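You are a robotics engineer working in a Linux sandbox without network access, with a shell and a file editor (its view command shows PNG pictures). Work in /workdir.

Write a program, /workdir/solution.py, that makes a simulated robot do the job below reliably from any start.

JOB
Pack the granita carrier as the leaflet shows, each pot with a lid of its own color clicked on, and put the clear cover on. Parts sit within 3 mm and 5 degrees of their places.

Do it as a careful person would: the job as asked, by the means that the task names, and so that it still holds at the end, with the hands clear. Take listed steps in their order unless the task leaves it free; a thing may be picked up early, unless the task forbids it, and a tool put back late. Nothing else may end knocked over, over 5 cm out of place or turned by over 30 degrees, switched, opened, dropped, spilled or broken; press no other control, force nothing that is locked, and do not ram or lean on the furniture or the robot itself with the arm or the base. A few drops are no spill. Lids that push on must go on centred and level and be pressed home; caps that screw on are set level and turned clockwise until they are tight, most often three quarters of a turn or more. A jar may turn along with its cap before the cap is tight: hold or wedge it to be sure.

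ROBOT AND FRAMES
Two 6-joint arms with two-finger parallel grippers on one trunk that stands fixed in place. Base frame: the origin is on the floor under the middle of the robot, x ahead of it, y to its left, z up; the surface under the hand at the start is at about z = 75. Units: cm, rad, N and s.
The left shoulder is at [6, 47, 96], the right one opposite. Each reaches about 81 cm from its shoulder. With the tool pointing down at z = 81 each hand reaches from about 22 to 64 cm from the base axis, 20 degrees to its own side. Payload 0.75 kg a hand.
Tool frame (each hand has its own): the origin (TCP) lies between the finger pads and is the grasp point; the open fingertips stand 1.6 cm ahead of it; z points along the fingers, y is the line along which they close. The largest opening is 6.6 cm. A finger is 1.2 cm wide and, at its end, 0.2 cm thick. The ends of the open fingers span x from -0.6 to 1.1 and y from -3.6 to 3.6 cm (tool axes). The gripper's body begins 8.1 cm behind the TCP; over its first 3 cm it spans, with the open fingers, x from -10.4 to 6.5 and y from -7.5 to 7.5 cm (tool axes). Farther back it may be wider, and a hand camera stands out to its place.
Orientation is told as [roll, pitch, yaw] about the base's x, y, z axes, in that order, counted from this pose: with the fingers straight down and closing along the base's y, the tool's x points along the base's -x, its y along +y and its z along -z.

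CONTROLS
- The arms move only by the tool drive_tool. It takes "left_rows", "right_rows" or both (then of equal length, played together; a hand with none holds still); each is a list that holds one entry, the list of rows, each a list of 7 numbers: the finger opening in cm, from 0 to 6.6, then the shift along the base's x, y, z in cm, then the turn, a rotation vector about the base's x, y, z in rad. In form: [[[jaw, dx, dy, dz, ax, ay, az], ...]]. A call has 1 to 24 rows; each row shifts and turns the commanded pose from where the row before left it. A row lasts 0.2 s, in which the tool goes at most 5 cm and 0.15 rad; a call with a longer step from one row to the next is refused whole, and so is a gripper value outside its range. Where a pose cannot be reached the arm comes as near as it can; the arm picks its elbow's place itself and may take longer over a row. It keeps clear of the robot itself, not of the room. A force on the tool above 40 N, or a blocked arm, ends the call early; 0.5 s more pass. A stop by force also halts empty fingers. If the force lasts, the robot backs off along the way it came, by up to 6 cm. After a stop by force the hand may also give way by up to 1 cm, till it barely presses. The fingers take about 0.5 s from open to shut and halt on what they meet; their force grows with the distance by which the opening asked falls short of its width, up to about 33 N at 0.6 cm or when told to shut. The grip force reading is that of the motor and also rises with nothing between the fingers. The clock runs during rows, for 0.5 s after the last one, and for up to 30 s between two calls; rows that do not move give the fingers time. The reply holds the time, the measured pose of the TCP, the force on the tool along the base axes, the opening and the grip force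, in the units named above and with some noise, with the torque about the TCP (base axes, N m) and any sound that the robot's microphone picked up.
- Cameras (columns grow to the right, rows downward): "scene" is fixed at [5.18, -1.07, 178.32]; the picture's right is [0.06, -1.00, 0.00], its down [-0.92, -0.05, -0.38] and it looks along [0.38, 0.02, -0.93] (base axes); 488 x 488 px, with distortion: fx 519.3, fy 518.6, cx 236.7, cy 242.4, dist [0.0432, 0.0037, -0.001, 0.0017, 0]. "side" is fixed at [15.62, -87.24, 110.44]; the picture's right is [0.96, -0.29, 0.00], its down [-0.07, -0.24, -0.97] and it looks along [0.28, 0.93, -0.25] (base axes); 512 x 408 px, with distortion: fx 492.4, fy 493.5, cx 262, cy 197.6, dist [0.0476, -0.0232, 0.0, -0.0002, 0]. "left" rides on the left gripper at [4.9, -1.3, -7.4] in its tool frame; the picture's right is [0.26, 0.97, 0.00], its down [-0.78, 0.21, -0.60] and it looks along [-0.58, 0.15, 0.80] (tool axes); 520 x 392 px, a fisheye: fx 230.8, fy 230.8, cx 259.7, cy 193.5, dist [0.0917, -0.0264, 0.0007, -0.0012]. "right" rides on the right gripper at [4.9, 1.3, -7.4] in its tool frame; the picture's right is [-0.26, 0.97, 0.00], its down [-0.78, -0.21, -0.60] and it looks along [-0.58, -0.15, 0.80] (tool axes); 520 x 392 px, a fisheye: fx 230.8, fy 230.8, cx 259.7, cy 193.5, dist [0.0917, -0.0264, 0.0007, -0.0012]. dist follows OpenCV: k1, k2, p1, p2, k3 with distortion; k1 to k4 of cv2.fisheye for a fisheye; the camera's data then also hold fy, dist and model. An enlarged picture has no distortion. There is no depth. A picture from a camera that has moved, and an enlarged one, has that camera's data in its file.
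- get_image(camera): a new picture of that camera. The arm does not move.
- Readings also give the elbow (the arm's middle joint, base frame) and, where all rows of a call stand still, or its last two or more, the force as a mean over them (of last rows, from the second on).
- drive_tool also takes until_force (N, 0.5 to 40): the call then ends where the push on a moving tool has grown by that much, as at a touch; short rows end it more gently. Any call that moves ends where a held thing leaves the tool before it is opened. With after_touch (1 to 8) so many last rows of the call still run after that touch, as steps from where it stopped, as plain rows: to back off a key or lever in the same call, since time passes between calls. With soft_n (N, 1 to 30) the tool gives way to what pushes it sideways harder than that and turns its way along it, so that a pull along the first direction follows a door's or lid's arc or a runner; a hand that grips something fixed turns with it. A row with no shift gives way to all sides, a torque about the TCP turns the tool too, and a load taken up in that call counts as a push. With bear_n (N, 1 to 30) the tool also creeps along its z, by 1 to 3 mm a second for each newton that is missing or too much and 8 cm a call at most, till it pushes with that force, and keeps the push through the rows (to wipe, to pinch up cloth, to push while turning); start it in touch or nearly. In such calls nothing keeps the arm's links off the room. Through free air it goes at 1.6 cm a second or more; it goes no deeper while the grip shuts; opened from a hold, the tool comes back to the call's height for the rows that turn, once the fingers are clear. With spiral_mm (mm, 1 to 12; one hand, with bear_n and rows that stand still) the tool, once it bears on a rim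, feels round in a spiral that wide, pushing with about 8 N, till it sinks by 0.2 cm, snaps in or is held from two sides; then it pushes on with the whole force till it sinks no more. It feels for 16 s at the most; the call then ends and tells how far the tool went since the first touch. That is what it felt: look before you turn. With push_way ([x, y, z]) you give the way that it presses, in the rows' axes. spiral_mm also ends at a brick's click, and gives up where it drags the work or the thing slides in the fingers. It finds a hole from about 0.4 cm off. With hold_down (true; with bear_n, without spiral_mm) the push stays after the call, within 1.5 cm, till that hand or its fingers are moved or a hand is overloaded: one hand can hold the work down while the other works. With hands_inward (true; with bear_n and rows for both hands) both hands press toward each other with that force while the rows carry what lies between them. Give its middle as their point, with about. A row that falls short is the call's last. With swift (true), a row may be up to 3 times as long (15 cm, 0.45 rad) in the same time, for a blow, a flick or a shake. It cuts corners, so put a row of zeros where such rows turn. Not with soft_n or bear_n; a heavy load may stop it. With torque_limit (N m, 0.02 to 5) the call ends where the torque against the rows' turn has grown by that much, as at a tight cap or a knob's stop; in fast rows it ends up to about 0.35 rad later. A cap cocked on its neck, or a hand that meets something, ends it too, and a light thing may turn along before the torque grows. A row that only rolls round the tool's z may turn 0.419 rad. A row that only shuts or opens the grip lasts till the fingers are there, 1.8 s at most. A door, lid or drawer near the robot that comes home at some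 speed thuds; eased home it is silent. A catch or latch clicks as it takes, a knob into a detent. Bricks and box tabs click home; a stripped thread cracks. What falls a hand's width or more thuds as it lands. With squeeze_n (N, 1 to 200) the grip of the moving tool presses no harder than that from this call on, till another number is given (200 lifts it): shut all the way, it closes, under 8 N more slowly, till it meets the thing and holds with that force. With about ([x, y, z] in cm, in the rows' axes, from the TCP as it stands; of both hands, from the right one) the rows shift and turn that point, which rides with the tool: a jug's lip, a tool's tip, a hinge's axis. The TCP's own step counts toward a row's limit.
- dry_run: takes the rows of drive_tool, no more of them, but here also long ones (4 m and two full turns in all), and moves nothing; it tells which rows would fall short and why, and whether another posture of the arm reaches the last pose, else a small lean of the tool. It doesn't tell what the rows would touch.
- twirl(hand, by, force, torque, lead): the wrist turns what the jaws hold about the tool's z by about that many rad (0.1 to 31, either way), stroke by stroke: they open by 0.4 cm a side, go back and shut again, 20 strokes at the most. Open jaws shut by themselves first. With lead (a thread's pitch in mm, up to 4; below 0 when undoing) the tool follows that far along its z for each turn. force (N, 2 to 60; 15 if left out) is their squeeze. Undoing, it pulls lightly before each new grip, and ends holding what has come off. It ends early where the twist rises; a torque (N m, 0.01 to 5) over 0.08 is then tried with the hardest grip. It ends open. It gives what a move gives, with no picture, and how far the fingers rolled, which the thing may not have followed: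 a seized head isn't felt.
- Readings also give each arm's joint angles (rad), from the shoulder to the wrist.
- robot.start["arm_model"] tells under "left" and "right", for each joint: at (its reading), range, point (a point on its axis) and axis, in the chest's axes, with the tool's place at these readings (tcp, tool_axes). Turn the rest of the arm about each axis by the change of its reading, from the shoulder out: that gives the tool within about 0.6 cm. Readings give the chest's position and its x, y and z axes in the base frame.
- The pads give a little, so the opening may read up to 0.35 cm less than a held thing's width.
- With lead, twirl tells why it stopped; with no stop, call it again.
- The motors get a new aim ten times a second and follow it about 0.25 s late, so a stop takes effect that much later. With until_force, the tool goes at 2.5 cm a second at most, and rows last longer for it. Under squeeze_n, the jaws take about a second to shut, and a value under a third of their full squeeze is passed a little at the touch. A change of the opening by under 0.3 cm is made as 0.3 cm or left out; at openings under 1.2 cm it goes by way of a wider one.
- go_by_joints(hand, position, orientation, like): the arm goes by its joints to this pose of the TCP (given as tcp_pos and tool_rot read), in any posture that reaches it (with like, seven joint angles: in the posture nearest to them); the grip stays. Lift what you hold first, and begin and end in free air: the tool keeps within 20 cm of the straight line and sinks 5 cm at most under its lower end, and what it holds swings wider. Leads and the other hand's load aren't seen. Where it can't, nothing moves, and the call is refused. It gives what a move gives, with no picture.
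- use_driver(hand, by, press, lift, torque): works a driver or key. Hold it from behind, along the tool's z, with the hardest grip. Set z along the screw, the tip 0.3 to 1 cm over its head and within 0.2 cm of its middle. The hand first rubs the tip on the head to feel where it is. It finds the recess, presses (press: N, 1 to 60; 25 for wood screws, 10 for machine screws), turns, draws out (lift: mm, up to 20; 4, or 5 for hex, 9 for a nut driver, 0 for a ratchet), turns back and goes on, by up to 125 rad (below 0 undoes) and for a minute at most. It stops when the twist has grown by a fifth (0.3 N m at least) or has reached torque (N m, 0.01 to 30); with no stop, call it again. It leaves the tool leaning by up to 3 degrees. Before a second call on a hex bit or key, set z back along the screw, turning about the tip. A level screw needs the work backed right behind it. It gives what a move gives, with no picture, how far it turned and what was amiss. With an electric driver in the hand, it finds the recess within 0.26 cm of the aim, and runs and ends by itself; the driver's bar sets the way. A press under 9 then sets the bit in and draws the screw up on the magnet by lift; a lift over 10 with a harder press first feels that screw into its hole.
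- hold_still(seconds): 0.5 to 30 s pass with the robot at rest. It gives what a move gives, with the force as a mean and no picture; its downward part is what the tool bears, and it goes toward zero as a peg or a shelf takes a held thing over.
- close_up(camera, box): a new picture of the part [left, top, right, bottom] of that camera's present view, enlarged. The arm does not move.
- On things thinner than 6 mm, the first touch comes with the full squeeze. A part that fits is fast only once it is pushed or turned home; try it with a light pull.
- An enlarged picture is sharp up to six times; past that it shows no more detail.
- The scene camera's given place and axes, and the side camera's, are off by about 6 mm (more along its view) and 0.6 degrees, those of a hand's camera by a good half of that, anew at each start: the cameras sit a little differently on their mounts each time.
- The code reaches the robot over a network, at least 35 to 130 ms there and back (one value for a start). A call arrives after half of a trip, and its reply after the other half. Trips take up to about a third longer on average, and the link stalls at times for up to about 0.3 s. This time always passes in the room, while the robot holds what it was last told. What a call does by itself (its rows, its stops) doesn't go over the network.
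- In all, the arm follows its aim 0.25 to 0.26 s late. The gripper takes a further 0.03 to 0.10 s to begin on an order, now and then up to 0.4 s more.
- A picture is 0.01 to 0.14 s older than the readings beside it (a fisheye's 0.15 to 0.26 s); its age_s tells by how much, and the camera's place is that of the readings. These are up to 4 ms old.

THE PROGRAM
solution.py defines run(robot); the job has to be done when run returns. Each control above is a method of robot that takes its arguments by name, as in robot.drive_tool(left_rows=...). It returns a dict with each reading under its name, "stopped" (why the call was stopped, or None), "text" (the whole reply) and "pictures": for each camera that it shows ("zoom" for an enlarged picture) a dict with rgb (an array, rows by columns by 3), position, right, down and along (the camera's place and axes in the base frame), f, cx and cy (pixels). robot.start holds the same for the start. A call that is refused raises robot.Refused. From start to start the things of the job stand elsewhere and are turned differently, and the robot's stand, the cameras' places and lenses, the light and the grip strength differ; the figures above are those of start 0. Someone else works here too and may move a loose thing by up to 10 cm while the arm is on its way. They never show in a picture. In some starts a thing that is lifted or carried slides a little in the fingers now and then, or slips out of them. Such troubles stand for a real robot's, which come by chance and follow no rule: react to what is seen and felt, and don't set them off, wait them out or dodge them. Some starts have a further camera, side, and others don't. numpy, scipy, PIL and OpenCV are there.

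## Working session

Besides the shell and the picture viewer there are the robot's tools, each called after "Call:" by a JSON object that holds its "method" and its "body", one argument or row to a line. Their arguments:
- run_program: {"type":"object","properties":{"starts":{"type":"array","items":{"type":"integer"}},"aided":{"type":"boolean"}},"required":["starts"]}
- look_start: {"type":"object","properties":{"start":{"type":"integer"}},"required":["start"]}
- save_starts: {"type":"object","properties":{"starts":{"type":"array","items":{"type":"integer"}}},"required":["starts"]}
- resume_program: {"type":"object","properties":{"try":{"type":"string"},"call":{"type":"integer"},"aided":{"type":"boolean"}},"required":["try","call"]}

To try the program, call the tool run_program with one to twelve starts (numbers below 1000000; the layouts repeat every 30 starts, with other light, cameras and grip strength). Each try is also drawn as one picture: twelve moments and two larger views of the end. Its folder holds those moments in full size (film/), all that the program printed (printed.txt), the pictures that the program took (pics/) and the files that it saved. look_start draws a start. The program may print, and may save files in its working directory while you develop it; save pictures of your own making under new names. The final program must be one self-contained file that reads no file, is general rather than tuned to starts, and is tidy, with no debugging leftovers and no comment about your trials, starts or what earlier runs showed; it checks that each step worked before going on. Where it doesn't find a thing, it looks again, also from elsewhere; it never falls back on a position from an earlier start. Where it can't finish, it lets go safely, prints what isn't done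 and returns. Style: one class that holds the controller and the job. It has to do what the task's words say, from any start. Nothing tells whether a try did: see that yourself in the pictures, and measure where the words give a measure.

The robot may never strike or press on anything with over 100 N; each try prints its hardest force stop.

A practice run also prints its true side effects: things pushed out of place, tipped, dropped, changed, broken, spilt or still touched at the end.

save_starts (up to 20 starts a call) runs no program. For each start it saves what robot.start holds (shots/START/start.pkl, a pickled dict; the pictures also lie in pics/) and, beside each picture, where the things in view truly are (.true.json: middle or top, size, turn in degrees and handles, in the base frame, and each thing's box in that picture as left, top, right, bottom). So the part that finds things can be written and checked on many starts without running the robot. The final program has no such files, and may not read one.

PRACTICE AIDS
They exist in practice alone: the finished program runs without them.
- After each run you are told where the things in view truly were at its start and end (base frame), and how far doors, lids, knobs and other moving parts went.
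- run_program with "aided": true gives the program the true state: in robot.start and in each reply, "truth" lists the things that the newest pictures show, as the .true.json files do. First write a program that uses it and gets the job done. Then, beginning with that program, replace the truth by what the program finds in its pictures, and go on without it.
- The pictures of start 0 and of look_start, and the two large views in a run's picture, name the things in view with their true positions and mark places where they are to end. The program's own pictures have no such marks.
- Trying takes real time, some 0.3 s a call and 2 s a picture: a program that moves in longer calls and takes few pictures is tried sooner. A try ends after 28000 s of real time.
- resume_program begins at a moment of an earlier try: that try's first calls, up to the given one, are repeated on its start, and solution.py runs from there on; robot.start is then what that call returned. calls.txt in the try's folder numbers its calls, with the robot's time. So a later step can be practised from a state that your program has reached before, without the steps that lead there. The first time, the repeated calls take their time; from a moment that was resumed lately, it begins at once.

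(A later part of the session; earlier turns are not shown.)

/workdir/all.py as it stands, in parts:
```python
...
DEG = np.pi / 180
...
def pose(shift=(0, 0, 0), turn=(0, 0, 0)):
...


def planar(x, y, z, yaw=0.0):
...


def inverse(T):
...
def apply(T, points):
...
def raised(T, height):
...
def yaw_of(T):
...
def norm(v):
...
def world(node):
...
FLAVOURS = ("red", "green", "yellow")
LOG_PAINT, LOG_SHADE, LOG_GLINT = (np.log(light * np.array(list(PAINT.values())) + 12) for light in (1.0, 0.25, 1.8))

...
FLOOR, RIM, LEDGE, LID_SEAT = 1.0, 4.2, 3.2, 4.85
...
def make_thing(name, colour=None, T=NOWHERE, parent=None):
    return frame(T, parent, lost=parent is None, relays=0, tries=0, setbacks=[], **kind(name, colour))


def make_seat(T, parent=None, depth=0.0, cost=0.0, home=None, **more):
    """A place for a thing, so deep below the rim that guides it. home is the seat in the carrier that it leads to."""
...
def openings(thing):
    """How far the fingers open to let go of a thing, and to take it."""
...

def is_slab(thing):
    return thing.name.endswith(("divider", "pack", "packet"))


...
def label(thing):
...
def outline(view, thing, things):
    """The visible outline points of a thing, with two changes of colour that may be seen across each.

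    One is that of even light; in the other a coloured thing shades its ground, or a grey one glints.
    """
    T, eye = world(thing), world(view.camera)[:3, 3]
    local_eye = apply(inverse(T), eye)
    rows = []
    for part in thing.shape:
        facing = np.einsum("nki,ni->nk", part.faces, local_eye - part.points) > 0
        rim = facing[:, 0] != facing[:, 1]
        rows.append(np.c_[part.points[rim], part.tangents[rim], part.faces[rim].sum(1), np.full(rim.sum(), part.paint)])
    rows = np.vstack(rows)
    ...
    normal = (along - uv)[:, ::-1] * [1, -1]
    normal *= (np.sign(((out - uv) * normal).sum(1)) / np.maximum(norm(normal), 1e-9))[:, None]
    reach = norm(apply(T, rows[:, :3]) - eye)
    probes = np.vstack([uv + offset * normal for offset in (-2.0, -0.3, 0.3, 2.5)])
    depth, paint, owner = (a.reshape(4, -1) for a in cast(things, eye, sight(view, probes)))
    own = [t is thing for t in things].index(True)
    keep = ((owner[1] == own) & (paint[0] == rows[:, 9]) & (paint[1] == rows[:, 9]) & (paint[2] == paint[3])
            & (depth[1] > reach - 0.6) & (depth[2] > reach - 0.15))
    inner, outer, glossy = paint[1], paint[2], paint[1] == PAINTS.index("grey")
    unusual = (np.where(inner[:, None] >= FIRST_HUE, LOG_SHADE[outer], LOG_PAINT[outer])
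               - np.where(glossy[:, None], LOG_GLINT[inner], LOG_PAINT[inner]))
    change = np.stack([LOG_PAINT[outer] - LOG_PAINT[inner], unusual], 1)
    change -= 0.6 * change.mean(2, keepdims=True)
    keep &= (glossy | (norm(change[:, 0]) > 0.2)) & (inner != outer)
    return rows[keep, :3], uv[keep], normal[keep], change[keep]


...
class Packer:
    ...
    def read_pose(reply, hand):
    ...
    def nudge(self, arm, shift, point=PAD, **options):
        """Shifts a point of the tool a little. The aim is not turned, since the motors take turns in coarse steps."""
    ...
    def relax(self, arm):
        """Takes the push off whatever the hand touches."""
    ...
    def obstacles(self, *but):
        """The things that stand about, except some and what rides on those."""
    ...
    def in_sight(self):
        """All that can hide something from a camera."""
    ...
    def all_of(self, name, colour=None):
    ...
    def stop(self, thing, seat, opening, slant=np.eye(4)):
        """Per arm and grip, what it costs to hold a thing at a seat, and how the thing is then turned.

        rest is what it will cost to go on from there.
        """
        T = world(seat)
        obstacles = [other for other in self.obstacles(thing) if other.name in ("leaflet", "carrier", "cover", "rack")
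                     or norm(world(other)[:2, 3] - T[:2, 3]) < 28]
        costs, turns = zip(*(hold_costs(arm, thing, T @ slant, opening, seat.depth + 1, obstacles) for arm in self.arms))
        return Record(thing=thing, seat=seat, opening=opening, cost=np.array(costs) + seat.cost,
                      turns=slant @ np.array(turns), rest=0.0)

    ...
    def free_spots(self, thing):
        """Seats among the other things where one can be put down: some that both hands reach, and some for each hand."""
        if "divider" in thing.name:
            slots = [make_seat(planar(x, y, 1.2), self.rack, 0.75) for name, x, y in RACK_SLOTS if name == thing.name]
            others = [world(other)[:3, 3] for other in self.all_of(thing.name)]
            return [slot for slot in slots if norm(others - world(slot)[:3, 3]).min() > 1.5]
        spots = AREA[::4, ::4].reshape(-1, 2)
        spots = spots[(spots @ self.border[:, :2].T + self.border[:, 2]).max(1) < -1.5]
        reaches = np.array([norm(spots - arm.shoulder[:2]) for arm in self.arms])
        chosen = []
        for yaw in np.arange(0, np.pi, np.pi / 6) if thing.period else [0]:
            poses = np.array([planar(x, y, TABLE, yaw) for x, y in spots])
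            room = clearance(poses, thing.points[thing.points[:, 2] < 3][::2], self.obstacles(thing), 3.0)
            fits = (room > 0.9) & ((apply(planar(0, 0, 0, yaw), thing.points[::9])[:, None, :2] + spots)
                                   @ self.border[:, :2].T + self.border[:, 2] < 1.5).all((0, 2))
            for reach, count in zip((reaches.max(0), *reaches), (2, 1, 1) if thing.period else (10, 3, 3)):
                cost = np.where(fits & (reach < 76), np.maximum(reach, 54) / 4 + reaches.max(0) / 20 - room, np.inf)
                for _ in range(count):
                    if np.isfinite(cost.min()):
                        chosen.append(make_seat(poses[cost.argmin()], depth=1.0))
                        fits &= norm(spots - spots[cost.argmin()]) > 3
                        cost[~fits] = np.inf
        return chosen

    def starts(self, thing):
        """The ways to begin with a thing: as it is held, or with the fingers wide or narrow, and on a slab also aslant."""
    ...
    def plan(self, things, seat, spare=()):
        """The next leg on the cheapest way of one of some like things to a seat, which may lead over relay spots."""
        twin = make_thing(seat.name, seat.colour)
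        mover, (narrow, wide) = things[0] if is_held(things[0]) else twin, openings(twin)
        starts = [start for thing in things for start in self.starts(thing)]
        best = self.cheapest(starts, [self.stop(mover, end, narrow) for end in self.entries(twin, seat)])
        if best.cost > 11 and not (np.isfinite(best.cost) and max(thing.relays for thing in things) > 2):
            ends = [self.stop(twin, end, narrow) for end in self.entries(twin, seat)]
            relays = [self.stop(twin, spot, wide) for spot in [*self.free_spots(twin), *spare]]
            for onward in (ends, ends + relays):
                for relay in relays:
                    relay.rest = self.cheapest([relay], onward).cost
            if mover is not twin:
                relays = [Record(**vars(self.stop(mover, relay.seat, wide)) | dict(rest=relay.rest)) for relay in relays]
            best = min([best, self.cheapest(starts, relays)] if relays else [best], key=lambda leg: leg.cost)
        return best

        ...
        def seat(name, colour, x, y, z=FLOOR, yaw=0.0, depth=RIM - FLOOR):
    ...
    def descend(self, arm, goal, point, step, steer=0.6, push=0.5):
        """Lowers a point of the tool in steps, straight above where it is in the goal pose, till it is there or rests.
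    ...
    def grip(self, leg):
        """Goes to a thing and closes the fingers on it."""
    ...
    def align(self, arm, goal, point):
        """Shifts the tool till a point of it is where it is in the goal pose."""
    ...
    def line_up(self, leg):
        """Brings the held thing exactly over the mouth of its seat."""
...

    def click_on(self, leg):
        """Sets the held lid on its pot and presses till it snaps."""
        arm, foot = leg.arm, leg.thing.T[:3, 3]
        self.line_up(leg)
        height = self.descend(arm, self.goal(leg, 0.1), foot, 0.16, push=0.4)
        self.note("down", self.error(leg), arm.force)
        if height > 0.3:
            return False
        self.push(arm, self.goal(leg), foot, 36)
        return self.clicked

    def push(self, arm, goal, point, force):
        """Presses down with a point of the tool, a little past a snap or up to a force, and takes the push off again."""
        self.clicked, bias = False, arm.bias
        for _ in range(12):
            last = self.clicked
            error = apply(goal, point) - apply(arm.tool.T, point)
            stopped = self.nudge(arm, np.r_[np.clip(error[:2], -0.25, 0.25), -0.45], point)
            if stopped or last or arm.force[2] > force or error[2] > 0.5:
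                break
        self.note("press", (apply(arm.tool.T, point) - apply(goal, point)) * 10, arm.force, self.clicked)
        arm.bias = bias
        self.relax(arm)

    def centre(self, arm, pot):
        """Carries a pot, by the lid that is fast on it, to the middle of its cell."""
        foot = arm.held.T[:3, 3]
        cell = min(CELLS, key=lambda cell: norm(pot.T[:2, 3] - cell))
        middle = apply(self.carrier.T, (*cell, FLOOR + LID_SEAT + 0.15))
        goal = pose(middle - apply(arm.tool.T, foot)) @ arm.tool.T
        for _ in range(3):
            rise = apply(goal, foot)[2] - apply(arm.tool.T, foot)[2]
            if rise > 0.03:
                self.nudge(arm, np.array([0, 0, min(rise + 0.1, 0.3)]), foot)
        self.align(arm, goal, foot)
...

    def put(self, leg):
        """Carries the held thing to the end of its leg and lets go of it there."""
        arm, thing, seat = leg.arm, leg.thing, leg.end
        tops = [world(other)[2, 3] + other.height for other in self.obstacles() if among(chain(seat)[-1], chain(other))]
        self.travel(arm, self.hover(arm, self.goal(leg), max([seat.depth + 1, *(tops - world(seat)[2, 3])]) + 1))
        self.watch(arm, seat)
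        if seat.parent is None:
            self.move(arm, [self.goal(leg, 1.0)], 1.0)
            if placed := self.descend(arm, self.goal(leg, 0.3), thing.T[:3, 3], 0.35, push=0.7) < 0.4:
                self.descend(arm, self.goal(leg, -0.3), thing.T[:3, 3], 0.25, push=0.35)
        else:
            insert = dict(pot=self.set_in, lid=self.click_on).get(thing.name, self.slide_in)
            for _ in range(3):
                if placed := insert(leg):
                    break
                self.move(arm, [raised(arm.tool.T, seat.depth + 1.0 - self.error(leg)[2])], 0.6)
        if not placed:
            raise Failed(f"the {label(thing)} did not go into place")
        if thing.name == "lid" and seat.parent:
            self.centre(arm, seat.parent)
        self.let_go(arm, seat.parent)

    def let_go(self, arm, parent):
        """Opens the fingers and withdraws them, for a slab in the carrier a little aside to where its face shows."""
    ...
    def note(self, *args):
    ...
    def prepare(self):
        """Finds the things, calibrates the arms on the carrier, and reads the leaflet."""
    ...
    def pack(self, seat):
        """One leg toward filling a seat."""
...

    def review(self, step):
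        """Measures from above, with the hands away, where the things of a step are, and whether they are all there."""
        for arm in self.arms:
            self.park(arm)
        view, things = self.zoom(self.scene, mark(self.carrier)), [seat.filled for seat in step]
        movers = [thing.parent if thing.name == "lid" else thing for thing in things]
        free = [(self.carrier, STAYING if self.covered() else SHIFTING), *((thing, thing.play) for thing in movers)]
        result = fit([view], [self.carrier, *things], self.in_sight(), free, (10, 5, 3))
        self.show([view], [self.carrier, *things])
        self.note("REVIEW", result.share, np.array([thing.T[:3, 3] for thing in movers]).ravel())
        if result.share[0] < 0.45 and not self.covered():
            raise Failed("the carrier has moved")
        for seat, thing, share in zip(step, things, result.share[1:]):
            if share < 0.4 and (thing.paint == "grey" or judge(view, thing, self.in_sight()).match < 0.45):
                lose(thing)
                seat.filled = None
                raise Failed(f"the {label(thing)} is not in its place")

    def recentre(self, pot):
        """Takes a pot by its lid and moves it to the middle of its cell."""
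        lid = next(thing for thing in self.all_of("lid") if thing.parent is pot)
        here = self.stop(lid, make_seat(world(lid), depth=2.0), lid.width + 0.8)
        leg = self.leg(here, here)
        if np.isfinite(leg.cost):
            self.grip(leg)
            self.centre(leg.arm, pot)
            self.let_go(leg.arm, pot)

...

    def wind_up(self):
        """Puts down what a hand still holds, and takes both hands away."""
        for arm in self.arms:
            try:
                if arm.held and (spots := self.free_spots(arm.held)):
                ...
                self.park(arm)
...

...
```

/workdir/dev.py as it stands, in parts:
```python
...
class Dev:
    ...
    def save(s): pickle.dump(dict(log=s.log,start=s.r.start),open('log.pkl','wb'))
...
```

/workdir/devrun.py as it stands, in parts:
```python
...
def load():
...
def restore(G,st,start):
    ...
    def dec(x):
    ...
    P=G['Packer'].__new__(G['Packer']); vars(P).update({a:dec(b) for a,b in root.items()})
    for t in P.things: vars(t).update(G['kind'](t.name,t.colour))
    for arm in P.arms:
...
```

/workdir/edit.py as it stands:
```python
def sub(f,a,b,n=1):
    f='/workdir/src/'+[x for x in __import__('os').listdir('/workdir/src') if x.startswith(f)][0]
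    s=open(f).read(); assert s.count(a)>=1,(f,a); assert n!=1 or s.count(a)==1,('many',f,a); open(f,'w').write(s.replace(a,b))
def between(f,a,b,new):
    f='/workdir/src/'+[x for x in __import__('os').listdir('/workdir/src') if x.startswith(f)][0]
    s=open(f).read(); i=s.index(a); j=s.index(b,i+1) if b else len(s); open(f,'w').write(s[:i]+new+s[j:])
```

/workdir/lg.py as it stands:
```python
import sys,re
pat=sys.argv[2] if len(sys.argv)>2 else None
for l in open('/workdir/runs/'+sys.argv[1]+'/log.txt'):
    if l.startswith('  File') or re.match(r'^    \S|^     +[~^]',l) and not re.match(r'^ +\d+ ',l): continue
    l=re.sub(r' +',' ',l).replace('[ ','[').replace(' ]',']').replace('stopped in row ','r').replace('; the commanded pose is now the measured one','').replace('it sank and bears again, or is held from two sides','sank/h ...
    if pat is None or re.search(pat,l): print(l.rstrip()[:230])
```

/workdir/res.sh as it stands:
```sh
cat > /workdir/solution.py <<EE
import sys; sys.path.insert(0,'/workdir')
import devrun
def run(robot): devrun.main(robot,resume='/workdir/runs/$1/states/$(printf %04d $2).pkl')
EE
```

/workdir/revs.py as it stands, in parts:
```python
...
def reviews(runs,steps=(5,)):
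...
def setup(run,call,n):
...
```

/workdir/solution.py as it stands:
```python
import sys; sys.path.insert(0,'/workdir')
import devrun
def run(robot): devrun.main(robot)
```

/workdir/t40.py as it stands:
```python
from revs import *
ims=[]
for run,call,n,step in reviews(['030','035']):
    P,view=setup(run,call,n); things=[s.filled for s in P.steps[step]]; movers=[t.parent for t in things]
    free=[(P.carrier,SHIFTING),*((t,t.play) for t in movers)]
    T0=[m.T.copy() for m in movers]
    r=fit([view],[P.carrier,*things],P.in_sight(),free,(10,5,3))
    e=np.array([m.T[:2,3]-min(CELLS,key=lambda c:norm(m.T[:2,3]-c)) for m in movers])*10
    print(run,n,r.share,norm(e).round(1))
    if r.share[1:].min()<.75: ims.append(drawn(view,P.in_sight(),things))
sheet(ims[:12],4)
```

View /workdir/pics/m.png

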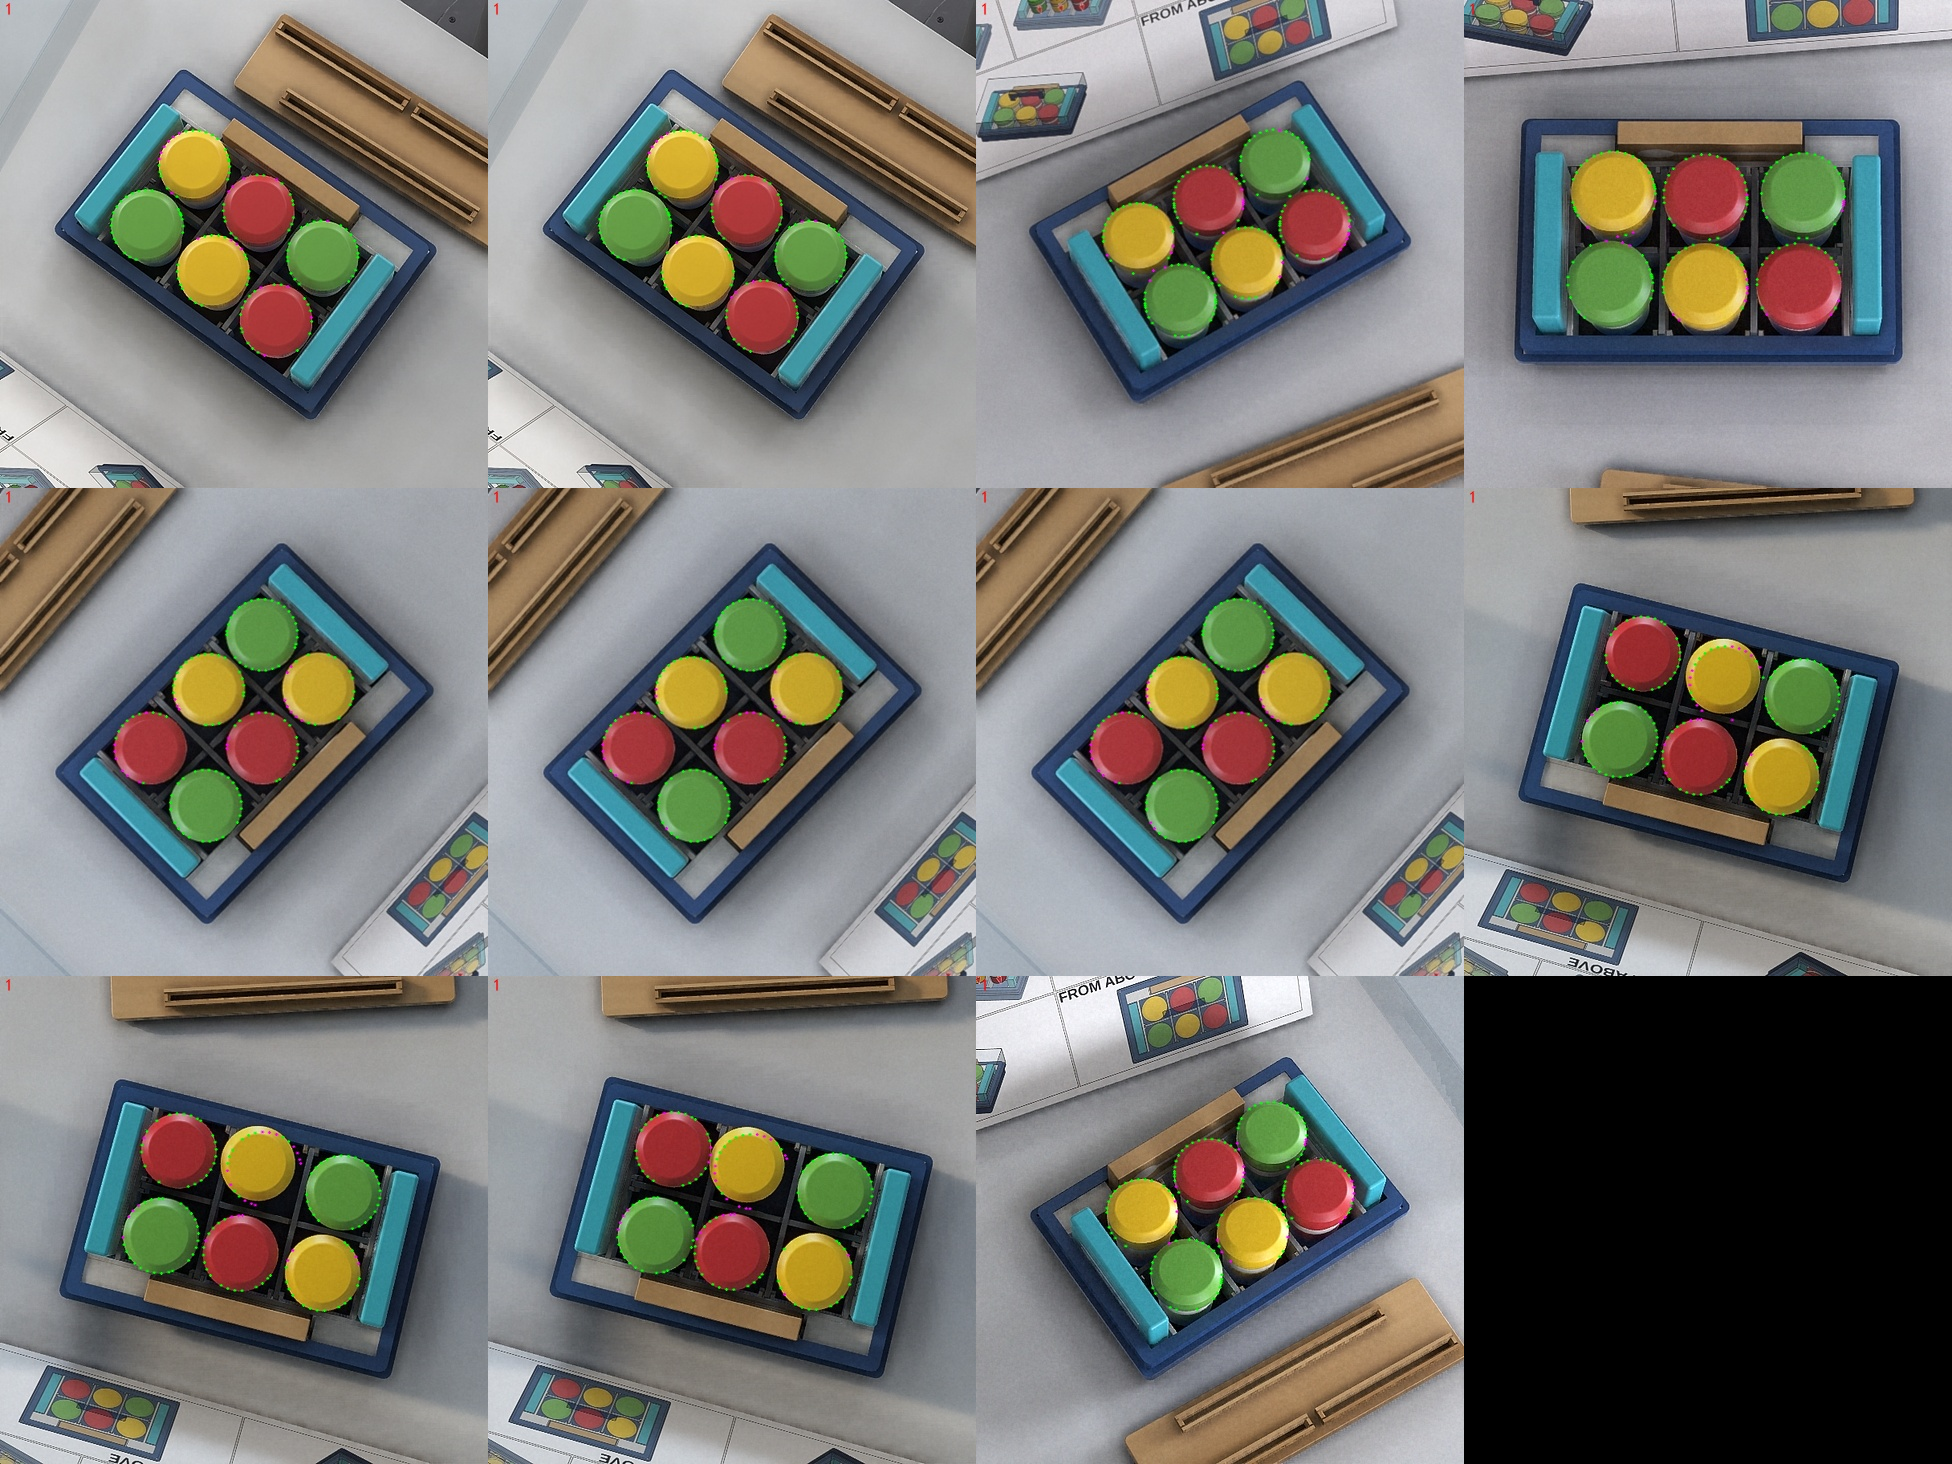

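```bash
cd /workdir && cat > t41.py <<'E'
from revs import *
seen=set(); rows=[]
for run,call,n,step in reviews(['028','030','035']):
    if run in seen: continue
    seen.add(run)
    try: P,view=setup(run,call,n)
    except Exception as e: print(run,'skip'); continue
    things=[s.filled for s in P.steps[step]]; movers=[t.parent for t in things]
    free=[(P.carrier,SHIFTING),*((t,t.play) for t in movers)]
    T0=[m.T.copy() for m in movers]
    r=fit([view],[P.carrier,*things],P.in_sight(),free,(10,5,3))
    legs=[re.match(r' *\d+ leg (\w+) lid (left|right) ([\d.]+) [\d.]+ \[([^]]*)\]',l) for l in open(f'runs/{run}/log.txt')]; legs=[m for m in legs if m and float(m.group(4).split()[2])>78]
    for k,(m,t0) in enumerate(zip(movers,T0)):
        c=min(CELLS,key=lambda c:norm(m.T[:2,3]-c)); e=m.T[:2,3]-c; w=world(m)[:3,3]
        L=[g for g in legs if norm(np.array(g.group(4).split(),float)[:2]-w[:2])<2.5]
        if not L: continue
        hand=L[-1].group(2); arm=P.arms[hand=='right']; d=w[:2]-arm.shoulder[:2]; rr=norm(d); d/=rr; ew=P.carrier.T[:2,:2]@e; eb=P.carrier.T[:2,:2]@(m.T[:2,3]-t0[:2,3])
        v=w[:2]-world(P.scene)[:2,3]; v/=norm(v)
        rows.append([int(run.split('t')[-1]),k,*c,arm.side,float(L[-1].group(3)),rr,*(e*10),10*ew@d,10*arm.side*np.cross(np.r_[d,0],np.r_[ew,0])[2],10*eb@d,10*arm.side*np.cross(np.r_[d,0],np.r_[eb,0])[2],10*ew@v,r.share[k+1]])
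R=np.array(rows); np.save('t41.npy',R)
E
python3 t41.py; python3 - <<'E'
import numpy as np
np.set_printoptions(precision=2,suppress=True,linewidth=200)
R=np.load('/workdir/t41.npy'); R=R[R[:,-1]>.62]
print(len(R),'cols: ex ey radial tang radial_b tang_b view'); print('mean',R[:,7:14].mean(0),'sd',R[:,7:14].std(0))
for k in range(6): S=R[R[:,1]==k]; print('order',k,len(S),S[:,7:14].mean(0),S[:,7:14].std(0))
for c in np.unique(R[:,2:4],axis=0): S=R[(R[:,2:4]==c).all(1)]; print('cell',c,len(S),S[:,7:14].mean(0),S[:,7:14].std(0))
for l in np.unique(R[:,5]): S=R[R[:,5]==l]; print('lean',l,len(S),S[:,7:14].mean(0),S[:,7:14].std(0))
E
```

```text
191 cols: ex ey radial tang radial_b tang_b view
mean [-0.22 -0.66 -1.03  0.11 -1.04  0.13 -0.34] sd [1.06 0.92 0.85 0.81 0.76 0.67 0.97]
order 0 32 [ 0.21 -0.68 -0.94  0.05 -1.    0.08 -0.43] [0.83 1.02 0.86 0.77 0.79 0.59 1.05]
order 1 32 [ 0.12 -0.91 -1.13  0.02 -1.09  0.04 -0.64] [1.12 0.72 0.8  0.83 0.72 0.67 0.92]
order 2 32 [-0.11 -0.61 -0.98 -0.03 -1.03 -0.1  -0.26] [1.11 1.07 0.93 0.97 0.74 0.75 0.95]
order 3 32 [-0.2  -0.4  -0.75  0.18 -0.81  0.24 -0.29] [0.87 0.73 0.78 0.54 0.69 0.42 0.78]
order 4 31 [-0.72 -0.55 -1.14  0.41 -1.13  0.52 -0.09] [1.15 1.   0.86 0.97 0.92 0.82 1.14]
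order 5 32 [-0.66 -0.79 -1.23  0.06 -1.16  0.02 -0.35] [0.88 0.81 0.78 0.62 0.64 0.51 0.85]
cell [-6.  -4.1] 32 [-0.72 -0.78 -1.22  0.04 -1.17 -0.01 -0.3 ] [0.8  0.83 0.79 0.6  0.64 0.47 0.87]
cell [-6.   1.9] 32 [-0.32 -0.17 -0.54  0.4  -0.58  0.53 -0.12] [0.94 0.83 0.76 0.83 0.65 0.69 0.92]
cell [ 0.  -4.1] 31 [-0.65 -0.74 -1.34  0.1  -1.35  0.17 -0.19] [1.05 0.93 0.81 0.68 0.88 0.57 0.99]
cell [0.  1.9] 32 [-0.13 -0.64 -1.12  0.28 -1.09  0.13 -0.46] [1.25 0.88 0.76 0.93 0.64 0.8  0.99]
cell [ 6.  -4.1] 32 [ 0.19 -0.93 -1.   -0.21 -1.04 -0.13 -0.51] [1.   0.82 0.89 0.86 0.73 0.63 0.94]
cell [6.  1.9] 32 [ 0.27 -0.69 -0.95  0.07 -1.    0.11 -0.48] [0.84 1.   0.86 0.78 0.79 0.62 1.03]
lean 15.0 5 [ 0.31 -0.29 -0.57  0.35 -0.68  0.02  0.02] [0.47 1.06 0.94 0.45 0.79 0.55 0.72]
lean 22.5 42 [-0.04 -0.83 -1.22  0.12 -1.13  0.13 -0.27] [1.03 0.95 0.77 0.76 0.73 0.63 1.09]
lean 30.0 52 [-0.17 -0.59 -0.97  0.19 -1.    0.21 -0.28] [1.12 0.92 0.93 0.79 0.8  0.71 0.9 ]
lean 30.08 1 [-1.2  -1.74 -2.08 -0.34 -1.93 -0.84 -1.33] [0. 0. 0. 0. 0. 0. 0.]
lean 37.5 59 [-0.36 -0.74 -1.08  0.04 -1.1   0.08 -0.5 ] [1.07 0.81 0.78 0.84 0.7  0.68 0.97]
lean 44.71 1 [ 1.85 -1.71 -2.5   0.32 -2.37  0.01 -2.33] [0. 0. 0. 0. 0. 0. 0.]
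lean 45.0 28 [-0.39 -0.34 -0.73  0.09 -0.82  0.15 -0.18] [0.9  0.96 0.83 0.88 0.81 0.65 0.85]
lean 52.5 3 [-0.8  -0.66 -1.04  0.08 -1.09  0.16 -0.52] [0.92 0.58 0.28 1.05 0.18 0.21 0.68]
```

```bash
cd /workdir && cp -r src src_v5 && python3 - <<'E'
from edit import *
sub('b_','''LOG_PAINT, LOG_SHADE, LOG_GLINT = (np.log(light * np.array(list(PAINT.values())) + 12) for light in (1.0, 0.25, 1.8))''',
'''LOG_PAINT, LOG_SHADE, LOG_GLINT = (np.log(light * np.array(list(PAINT.values())) + 12 + sheen)
                                   for light, sheen in ((1, 0), (0.25, 0), (1, 125)))''')
between('d_','    inner, outer, glossy =','    return rows[keep','''    inner, outer, grey = paint[1], paint[2], paint[1] == PAINTS.index("grey")
    glossy = grey | (inner >= PAINTS.index("red")) & (outer != PAINTS.index("table"))
    ground = np.where(inner[:, None] >= FIRST_HUE, LOG_SHADE[outer], LOG_PAINT[outer])
    change = np.stack([LOG_PAINT[outer] - LOG_PAINT[inner], ground - LOG_PAINT[inner],
                       ground - np.where(glossy[:, None], LOG_GLINT[inner], LOG_PAINT[inner])], 1)
    change -= 0.6 * change.mean(2, keepdims=True)
    keep &= (grey | (norm(change[:, 0]) > 0.2)) & (inner != outer)
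''')
sub('d_','''    """The visible outline points of a thing, with two changes of colour that may be seen across each.

    One is that of even light; in the other a coloured thing shades its ground, or a grey one glints.
    """''','''    """The visible outline points of a thing, and how the colour changes across each: in even light, shade and glint."""''')
E
python3 t40.py | cut -c5- | awk 'NR%2==0 || /start29/'
```

```text
start15 907 [0.9  1.   1.   1.   0.95 1.   0.94] [1.3 0.5 1.7 1.6 1.4 0.9]
start15 909 [0.9  1.   1.   1.   0.95 1.   0.94] [1.3 0.5 1.7 1.7 1.4 1. ]
start18 933 [0.87 1.   1.   1.   1.   1.   1.  ] [0.7 0.8 0.4 0.9 1.5 1.4]
start19 873 [0.83 0.95 1.   1.   1.   0.91 0.93] [1.6 0.8 1.1 0.8 1.5 0.2]
start2 1069 [0.85 1.   1.   1.   1.   0.96 0.95] [0.7 0.3 1.7 1.7 1.8 0.2]
start2 1071 [0.85 1.   1.   1.   1.   0.96 0.95] [0.7 0.3 1.7 1.7 1.8 0.2]
start20 837 [0.8  1.   0.96 1.   0.91 0.95 0.91] [0.9 0.6 2.4 1.5 1.6 0.5]
start22 902 [0.77 1.   1.   1.   1.   1.   1.  ] [0.4 1.4 1.6 1.1 0.7 2.7]
start23 930 [0.87 0.96 0.96 1.   0.97 1.   0.9 ] [1.6 2.1 1.6 0.7 1.5 1.4]
start23 932 [0.86 0.96 0.96 1.   0.93 1.   0.9 ] [1.6 2.1 1.7 0.7 1.5 1.4]
start24 936 [0.86 1.   1.   1.   1.   1.   1.  ] [1.3 0.5 0.5 1.7 2.4 0.6]
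start9 983 [0.82 1.   1.   0.97 1.   1.   0.93] [2.6 0.7 1.6 1.6 1.7 1.9]
start25 967 [0.85 1.   1.   1.   1.   0.96 0.92] [2.3 1.5 1.2 1.5 2.1 1.3]
start25 1005 [0.85 1.   1.   1.   1.   0.93 0.96] [1.1 1.6 1.3 1.5 2.1 1.3]
start26 871 [0.86 1.   0.94 0.96 1.   0.92 1.  ] [1.2 0.8 0.6 1.4 1.3 1.2]
start27 792 [0.86 0.97 0.96 1.   0.96 0.92 0.95] [1.7 0.5 1.5 1.2 0.6 0.5]
start28 878 [0.81 1.   1.   1.   1.   1.   0.96] [1.  1.9 0.9 1.2 0.8 1.7]
start29 1069 [0.82 1.   1.   1.   1.   1.   1.  ] [2.2 1.4 1.6 0.5 0.9 0.4]
start29 1092 [0.85 1.   1.   1.   1.   1.   1.  ] [2.1 1.4 3.1 0.5 7.2 0.5]
start29 1150 [0.85 1.   1.   0.96 1.   1.   1.  ] [3.5 1.4 0.5 0.5 6.5 0.5]
start32 1051 [0.84 1.   1.   1.   0.95 1.   0.96] [1.5 2.1 1.1 0.5 0.8 1.5]
start33 848 [0.84 0.95 1.   0.95 0.91 1.   1.  ] [2.4 0.5 1.9 1.1 1.6 0.8]
start33 875 [0.84 0.95 1.   1.   0.91 1.   1.  ] [2.4 0.5 0.6 1.1 1.6 0.9]
start34 1065 [0.87 0.95 0.96 0.94 0.96 0.95 1.  ] [2.1 2.9 1.8 0.4 0.7 1.2]
start34 1106 [0.87 0.95 0.96 0.94 0.93 0.95 1.  ] [2.1 2.9 1.7 0.4 0.7 1.2]
start43 1129 [0.81 1.   1.   1.   1.   0.94 1.  ] [0.4 1.5 0.6 1.3 0.6 1.1]
start47 766 [0.84 1.   1.   1.   0.94 1.   1.  ] [1.7 2.1 1.5 0.9 1.6 1.4]
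start49 791 [0.88 0.96 1.   1.   1.   0.96 0.86] [1.4 1.6 2.2 0.3 2.7 0.8]
start49 811 [0.88 0.96 1.   1.   1.   0.93 0.86] [1.4 1.6 0.6 0.3 2.7 0.8]Traceback (most recent call last):
  File "/workdir/t40.py", line 11, in <module>
    sheet(ims[:12],4)
    ~~~~~^^^^^^^^^^^^
  File "/workdir/off.py", line 15, in sheet
    h=max(i.shape[0] for i in ims); w=max(i.shape[1] for i in ims); W=np.zeros(((len(ims)+cols-1)//cols*h,cols*w,3),np.uint8)
ValueError: max() iterable argument is empty
```

```bash
cd /workdir && cat > t42.py <<'E'
from revs import *
seen=set(); rows=[]
for run,call,n,step in reviews(['028','030','035']):
    if run in seen: continue
    seen.add(run); P,view=setup(run,call,n); calls=pickle.load(open(f'runs/{run}/calls.pkl','rb'))
    things=[s.filled for s in P.steps[step]]; movers=[t.parent for t in things]
    T0=[m.T.copy() for m in movers]
    r=fit([view],[P.carrier,*things],P.in_sight(),[(P.carrier,SHIFTING),*((t,t.play) for t in movers)],(10,5,3))
    ev=[]
    for l in open(f'runs/{run}/log.txt'):
        k=l.split()
        if not k or not k[0].isdigit() or int(k[0])>n: continue
        if m:=re.match(r' *\d+ leg (\w+) lid (left|right) ([\d.]+) [\d.]+ \[([^]]*)\]',l): hand,w=m.group(2),np.array(m.group(4).split(),float)
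        if k[1]=='aligned': a=int(k[0])
        if k[1]=='press': p=int(k[0])
        if k[1]=='centred': ev.append((hand,w,a,p,int(k[0])))
    for m,t0 in zip(movers,T0):
        L=[e for e in ev if norm(e[1][:2]-world(m)[:2,3])<2.5]
        if not L: continue
        hand,w,a,p,c=L[-1]; arm=P.arms[hand=='right']; d=w[:2]-arm.shoulder[:2]; d/=norm(d); B=np.array([d,arm.side*np.array([-d[1],d[0]])])
        A,Pp,C=(P.read_pose(calls[k-1][2],hand) for k in(a,p,c)); f=lambda X:10*B@(C[:3,:3]@X[:3,:3].T@[0,0,-4.85])[:2]
        rows.append([*(10*B@P.carrier.T[:2,:2]@(m.T[:2,3]-t0[:2,3])),*f(Pp),*f(A),calls[p-1][2][hand+'_contact_force'][2]])
R=np.array(rows); np.save('t42.npy',R); print(R.mean(0),R.std(0)); print(np.corrcoef(R.T)[:2])
for k in(0,1):
    X=np.c_[np.ones(len(R)),R[:,2+k],R[:,4+k]]; c=np.linalg.lstsq(X,R[:,k],rcond=None)[0]; print(c,(R[:,k]-X@c).std(), (R[:,k]-R[:,2+k]).mean(),(R[:,k]-R[:,2+k]).std())
E
python3 t42.py
```

```text
[-1.01  0.15 -0.67  0.02  3.44 -0.17 21.03] [0.77 0.67 0.28 0.14 0.73 0.4  2.19]
[[ 1.    0.19  0.48  0.09  0.07 -0.09 -0.17]
 [ 0.19  1.    0.04  0.22 -0.15 -0.08 -0.12]]
[ 0.31  1.39 -0.11] 0.6698823648154767 -0.33975760963448637 0.6794291623373374
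[ 0.05  1.45 -0.34] 0.6464885850621945 0.123312060146619 0.6582219480824002
```

```bash
cd /workdir && grep -n "self.push(" src/*.py; python3 - <<'E'
from edit import *
between('j_','    def click_on(','    def put(','''    def click_on(self, leg):
        """Sets the held lid on its pot and presses a little past the snap. The pot turns it level in the fingers."""
        arm, lid = leg.arm, leg.thing
        self.line_up(leg)
        goal, foot = self.goal(leg), lid.T[:3, 3]
        height = self.descend(arm, raised(goal, 0.1), foot, 0.16, push=0.4)
        self.note("down", self.error(leg), arm.force)
        if height > 0.3:
            return False
        self.clicked, bias = False, arm.bias
        for _ in range(12):
            last, error = self.clicked, apply(goal, foot) - apply(arm.tool.T, foot)
            stopped = self.nudge(arm, np.r_[np.clip(error[:2], -0.25, 0.25), -0.45], foot)
            if stopped or last or arm.force[2] > 36 or error[2] > 0.5:
                break
        self.note("press", (apply(arm.tool.T, foot) - apply(goal, foot)) * 10, arm.force, self.clicked)
        lid.T, arm.bias = inverse(arm.tool.T) @ planar(*world(lid)[:3, 3], yaw_of(world(lid))), bias
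        self.relax(arm)
        return self.clicked

    def centre(self, arm, pot):
        """Carries a pot, by the lid that is fast on it, to the middle of its cell."""
        foot = apply(arm.held.T, (0, 0, -LID_SEAT))
        middle = apply(self.carrier.T, (*cell_of(pot), FLOOR + 0.15))
        goal = pose(middle - apply(arm.tool.T, foot)) @ arm.tool.T
        for _ in range(3):
            rise = apply(goal, foot)[2] - apply(arm.tool.T, foot)[2]
            if rise > 0.03:
                self.nudge(arm, np.array([0, 0, min(rise + 0.1, 0.3)]), foot)
        self.align(arm, goal, foot)
        self.note("centred", (apply(arm.tool.T, foot) - middle) * 10)
        pot.T = planar(*apply(inverse(self.carrier.T) @ arm.tool.T, foot)[:2], FLOOR)

''')
sub('c_','''def is_slab(thing):''','''def cell_of(pot):
    return min(CELLS, key=lambda cell: norm(pot.T[:2, 3] - cell))


def is_slab(thing):''')
E
```

```text
src/j_handling.py:158:        self.push(arm, self.goal(leg), foot, 36)
```

```bash
cd /workdir && python3 - <<'E'
from edit import *
between('k_','    def recentre(','    def wind_up(','''    def recentre(self, lid):
        """Takes a pot by its lid and moves it to the middle of its cell."""
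        pot = lid.parent
        pot.tries += 1
        places = (pot.T, planar(*cell_of(pot), FLOOR))
        stops = [self.stop(lid, make_seat(T @ lid.T, self.carrier, 0.7, cost), openings(lid)[0]) for cost, T in enumerate(places)]
        leg = min((self.leg(stop, stop) for stop in stops), key=lambda leg: leg.cost)
        self.note("recentre", label(lid), pot.T[:2, 3], leg.cost)
        if np.isfinite(leg.cost):
            self.grip(leg)
            self.centre(leg.arm, pot)
            self.let_go(leg.arm, pot)

    def advance(self):
        """Does the next piece of work. Pots are trued up after each lid, while the fingers still have room."""
        if not self.steps:
            return self.prepare()
        step = self.steps[self.done]
        filled, empty = ([seat for seat in step if (seat.filled is None) == wanted] for wanted in (False, True))
        if not empty or filled and step[0].name == "lid" and not any(arm.held for arm in self.arms):
            self.review(filled)
            for lid in (seat.filled for seat in filled if seat.name == "lid"):
                if lid.parent.tries < 3 and norm(lid.parent.T[:2, 3] - cell_of(lid.parent)) > 0.16 + 0.02 * lid.parent.tries:
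                    return self.recentre(lid)
        if empty:
            return self.pack(empty[0])
        self.done += 1

''')
sub('k_','def review(self, step):','def review(self, seats):')
sub('k_','where the things of a step are, and whether they are all there','where the things of some seats are, and whether they are all there')
sub('k_','[seat.filled for seat in step]\n        movers','[seat.filled for seat in seats]\n        movers')
sub('k_','zip(step, things,','zip(seats, things,')
E
cat > t43.py <<'E'
from off import *
P=load('035_start29',1150); cover=P.all_of('cover')[0]; seat=P.steps[6][0]; print(cover.T[:3,3],yaw_of(cover.T)/DEG,P.carrier.T[:3,3],P.leaflet.T[:3,3],yaw_of(P.leaflet.T)/DEG, [a.offsets/DEG for a in P.arms])
st=P.starts(cover); print([s.cost.min(1) for s in st]); en=P.stop(make_thing('cover'),seat,2.0); print(en.cost.min(1)); 
print(st[0].cost[1],en.cost[1]); print([(s.T[:2,3],yaw_of(s.T)) for s in P.free_spots(make_thing('cover'))])
E
python3 t43.py
```

```text
[ 65.67 -41.22  75.  ] 3.8156302699839584 [60.25 -6.84 75.  ] [73.36 -4.9  75.  ] -95.6706544225435 [array([ 0.58,  0.1 ,  0.06,  0.39, -0.09, -2.85]), array([-0.18,  0.45, -0.95,  1.89, -1.76,  2.29])]
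[array([inf,  0.]), array([inf, 0.7])]
[inf 0.6]
[ inf  inf 2.37 1.42 0.68 0.42 0.28 0.15 0.06 0.02 0.   0.   0.08 0.16 0.24 0.76 0.83 0.9   inf  inf  inf  inf  inf  inf  inf  inf  inf] [ inf  inf  inf  inf  inf  inf  inf  inf  inf  inf  inf  inf  inf  inf  inf  inf  inf  inf 2.47 1.84 1.35 1.25 0.93 0.73 0.78 0.68 0.6 ]
[(array([44.8, 18. ]), np.float64(0.0)), (array([48., 18.]), np.float64(0.0)), (array([51.2, 19.6]), np.float64(0.5235987755982988)), (array([46.4, 21.2]), np.float64(1.0471975511965976)), (array([41.6, 19.6]), np.float64(1.5707963267948966)), (array([46.4, 22.8]), np.float64(1.5707963267948966)), (array([44.8, 18. ]), np.float64(2.0943951023931953)), (array([44.8, 21.2]), np.float64(2.0943951023931953)), (array([48. , 22.8]), np.float64(2.617993877991494))]
```

```bash
cd /workdir && python3 - <<'E'
from edit import *
sub('c_','relays=0, tries=0, setbacks=[], **kind','relays=0, tries=0, setbacks=[], original=None, **kind')
sub('i_','''[other for other in self.obstacles(thing) if other.name in ("leaflet", "carrier", "cover", "rack")
                     or norm''','''[other for other in self.obstacles(thing, thing.original)
                     if other.name in ("leaflet", "carrier", "cover", "rack") or norm''')
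sub('i_','''self.obstacles(thing), 3.0)''','''self.obstacles(thing, thing.original), 3.0)''')
sub('i_','''        mover, (narrow, wide) =''','''        twin.original = things[0] if len(things) == 1 else None
        mover, (narrow, wide) =''')
s=open('devrun.py').read()
s=s.replace("    for t in P.things: vars(t).update(G['kind'](t.name,t.colour))","    for t in P.things: vars(t).update(G['kind'](t.name,t.colour)); vars(t).setdefault('original',None)")
open('devrun.py','w').write(s)
E
cat >> t43.py <<'E'
l=P.plan([cover],seat); print(l.cost,l.arm.hand,l.end.T[:3,3],yaw_of(l.end.T)/DEG)
E
python3 t43.py | tail -1; bash res.sh 035_start29 669
```

```text
12.046713386854343 right [ 54.4 -36.4  75. ] 90.0
```

Call:
{"method": "resume_program", "body": {
  "try": "035_start29",
  "call": 669
}}

```text
start 29: the program ran to its end; ended at 1816 s after 513 calls; force stops 0; side effects: none; picture: runs/036_start29/film.png
truly, at the start (base frame, cm): carrier base middle [59.6, -7.5, 77.1], turned -95.0 degrees; long divider middle [41.5, -7.9, 77.8], turned -78.0 degrees; short divider middle [35.4, -2.4, 77.8], turned -78.0 degrees; freezer pack middle [45.1, -27.1, 78.1], turned -19.0 degrees; short divider middle [38.2, -15.3, 77.8], turned -78.0 degrees; freezer pack middle [61.1, -27.3, 78.1], turned 5.0 degrees; spoon packet middle [39.3, -41.5, 77.8], turned -107.0 degrees; granita pot middle [54.8, 21.7, 77.7], turned -43.0 degrees; granita pot middle [60.5, 11.9, 77.7], turned -105.0 degrees; granita pot middle [72.8, 20.9, 77.7], turned 63.0 degrees; granita pot middle [53.0, 10.3, 77.7], turned -94.0 degrees; granita pot middle [57.6, 31.0, 77.7], turned -11.0 degrees; granita pot middle [66.8, 29.8, 77.7], turned -79.0 degrees; carrier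 cover middle [64.7, -41.8, 79.3], turned 4.0 degrees; pot lid middle [45.3, 35.3, 75.8], turned -136.0 degrees; pot lid middle [38.3, 12.5, 75.8], turned -92.0 degrees
truly, at the end (base frame, cm): carrier base middle [59.6, -7.5, 77.1], turned -95.0 degrees; long divider middle [58.5, -7.4, 77.6], turned -95.0 degrees; short divider middle [58.3, -10.3, 77.6], turned 175.0 degrees; freezer pack middle [59.5, 2.8, 79.1], turned 175.0 degrees; short divider middle [58.8, -4.3, 77.6], turned -5.0 degrees; freezer pack middle [57.6, -17.6, 79.1], turned -5.0 degrees; spoon packet middle [65.6, -8.1, 78.8], turned -95.0 degrees; granita pot middle [62.0, -1.7, 78.7], turned -49.0 degrees; granita pot middle [55.0, -13.2, 78.7], turned -92.0 degrees; granita pot middle [56.1, -1.0, 78.7], turned 116.0 degrees; granita pot middle [61.0, -13.7, 78.7], turned -160.0 degrees; granita pot middle [55.6, -7.1, 78.7], turned -34.0 degrees; granita pot middle [61.5, -7.8, 78.7], turned -46.0 degrees; carrier cover middle [59.5, -7.5, 82.5], turned 85.0 degrees; pot lid middle [55.6, -7.1, 81.7], turned 138.0 degrees; pot lid middle [61.5, -7.8, 81.7], turned -129.0 degrees
```

```bash
cd /workdir && python3 lg.py 036_start29 "REVIEW|recentre|FAILED|leg |RESULT" | cut -c1-170
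```

```text
 0 leg green lid left 22.50 12.60 [48. 0.4 75.]
 20 leg green lid right 30.00 7.93 [61.6 -12.98 80.85]
 64 REVIEW [0.84 1.] [6.01 2.01 1.]
 64 leg red lid right 37.50 8.90 [62.31 -6.98 80.85]
 114 REVIEW [0.83 1. 1.] [60.12 20.12 10.08 6.13 113.14 57.44]
 114 leg red lid left 30.00 10.46 [48. -2.8 75.]
 139 REVIEW [0.83 1. 1.] [60.09 20.12 10.12 6.14 113.27 57.57]
 139 leg red lid right 22.50 5.51 [55.68 -12.45 80.85]
 180 REVIEW [0.84 1. 1. 1.] [6.02 2.02 1.01 0.11 1.98 1.01 6.04 -4.03 1.]
 180 leg yellow lid left 22.50 21.11 [48. 0.4 75.]
 204 REVIEW [0.83 1. 1. 1.] [6.01 2.02 1.02 0.11 1.98 1.01 6.04 -4.03 1.01]
 204 leg yellow lid right 45.00 16.22 [62.68 -1.08 80.85]
 259 REVIEW [0.83 1. 1. 1. 1.] [6.02 2.02 1.02 0.11 1.97 1.01 6.04 -4.03 1.01 -5.8 1.84 1.]
 259 recentre yellow lid [-5.8 1.84] 42.88
 282 REVIEW [0.85 1. 1. 1. 1.] [6.01 2.02 1.02 0.11 1.97 1.01 6.04 -4.03 1.01 -5.99 1.97 1.]
 282 leg yellow lid left 0.00 10.01 [35.2 8.4 75.]
 305 REVIEW [0.83 1. 1. 1. 1.] [6.01 2.01 1.02 0.11 1.97 1.02 6.03 -4.03 1.02 -5.99 1.97 1.]
 305 leg yellow lid right 30.00 5.52 [56.13 -6.94 80.85]
 370 REVIEW [8.3 10. 10. 57.3 57.3 57.3] [6.01 2.01 1.03 0.11 1.97 1.02 6.03 -4.03 1.02 -5.99 1.97 1. -0.17 -4.15 1.]
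 370 recentre yellow lid [-0.17 -4.15] 6.77
 389 REVIEW [8.28 10. 10. 57.3 57.3 57.3] [6. 2.01 1.03 0.11 1.97 1.02 6.03 -4.03 1.02 -5.99 1.97 1.01 -0.04 -4.04 1.]
 389 leg green lid left 0.00 11.13 [35.2 8.4 75.]
 413 REVIEW [8.28 10. 10. 57.3 57.3 57.3] [6.01 2.01 1.03 0.11 1.97 1.02 6.03 -4.03 1.03 -5.99 1.97 1.01 -0.04 -4.03 1.]
 413 leg green lid right 37.50 6.64 [56.68 -0.56 80.85]
 457 REVIEW [0.83 1. 1. 1. 1. 1. 1.] [6. 2.01 1.03 0.11 1.97 1.02 6.02 -4.03 1.03 -5.99 1.97 1.01 -0.04 -4.03 1.01 -6.12 -4.08 1.]
 457 leg cover right 15.00 12.04 [54.4 -36.4 75.]
 478 leg cover right 52.50 7.46 [60.26 -6.85 78.2]
 510 RESULT [0.1 -2.02 -1.01 -0.79 -0.11 -0.14] [90.5 -1. 88.5 -1. 84.7 -1. 3.5 13.2 3.1 18.1]
 513 REVIEW [0.66 1.] [0.02 -0.2 3.08]
```

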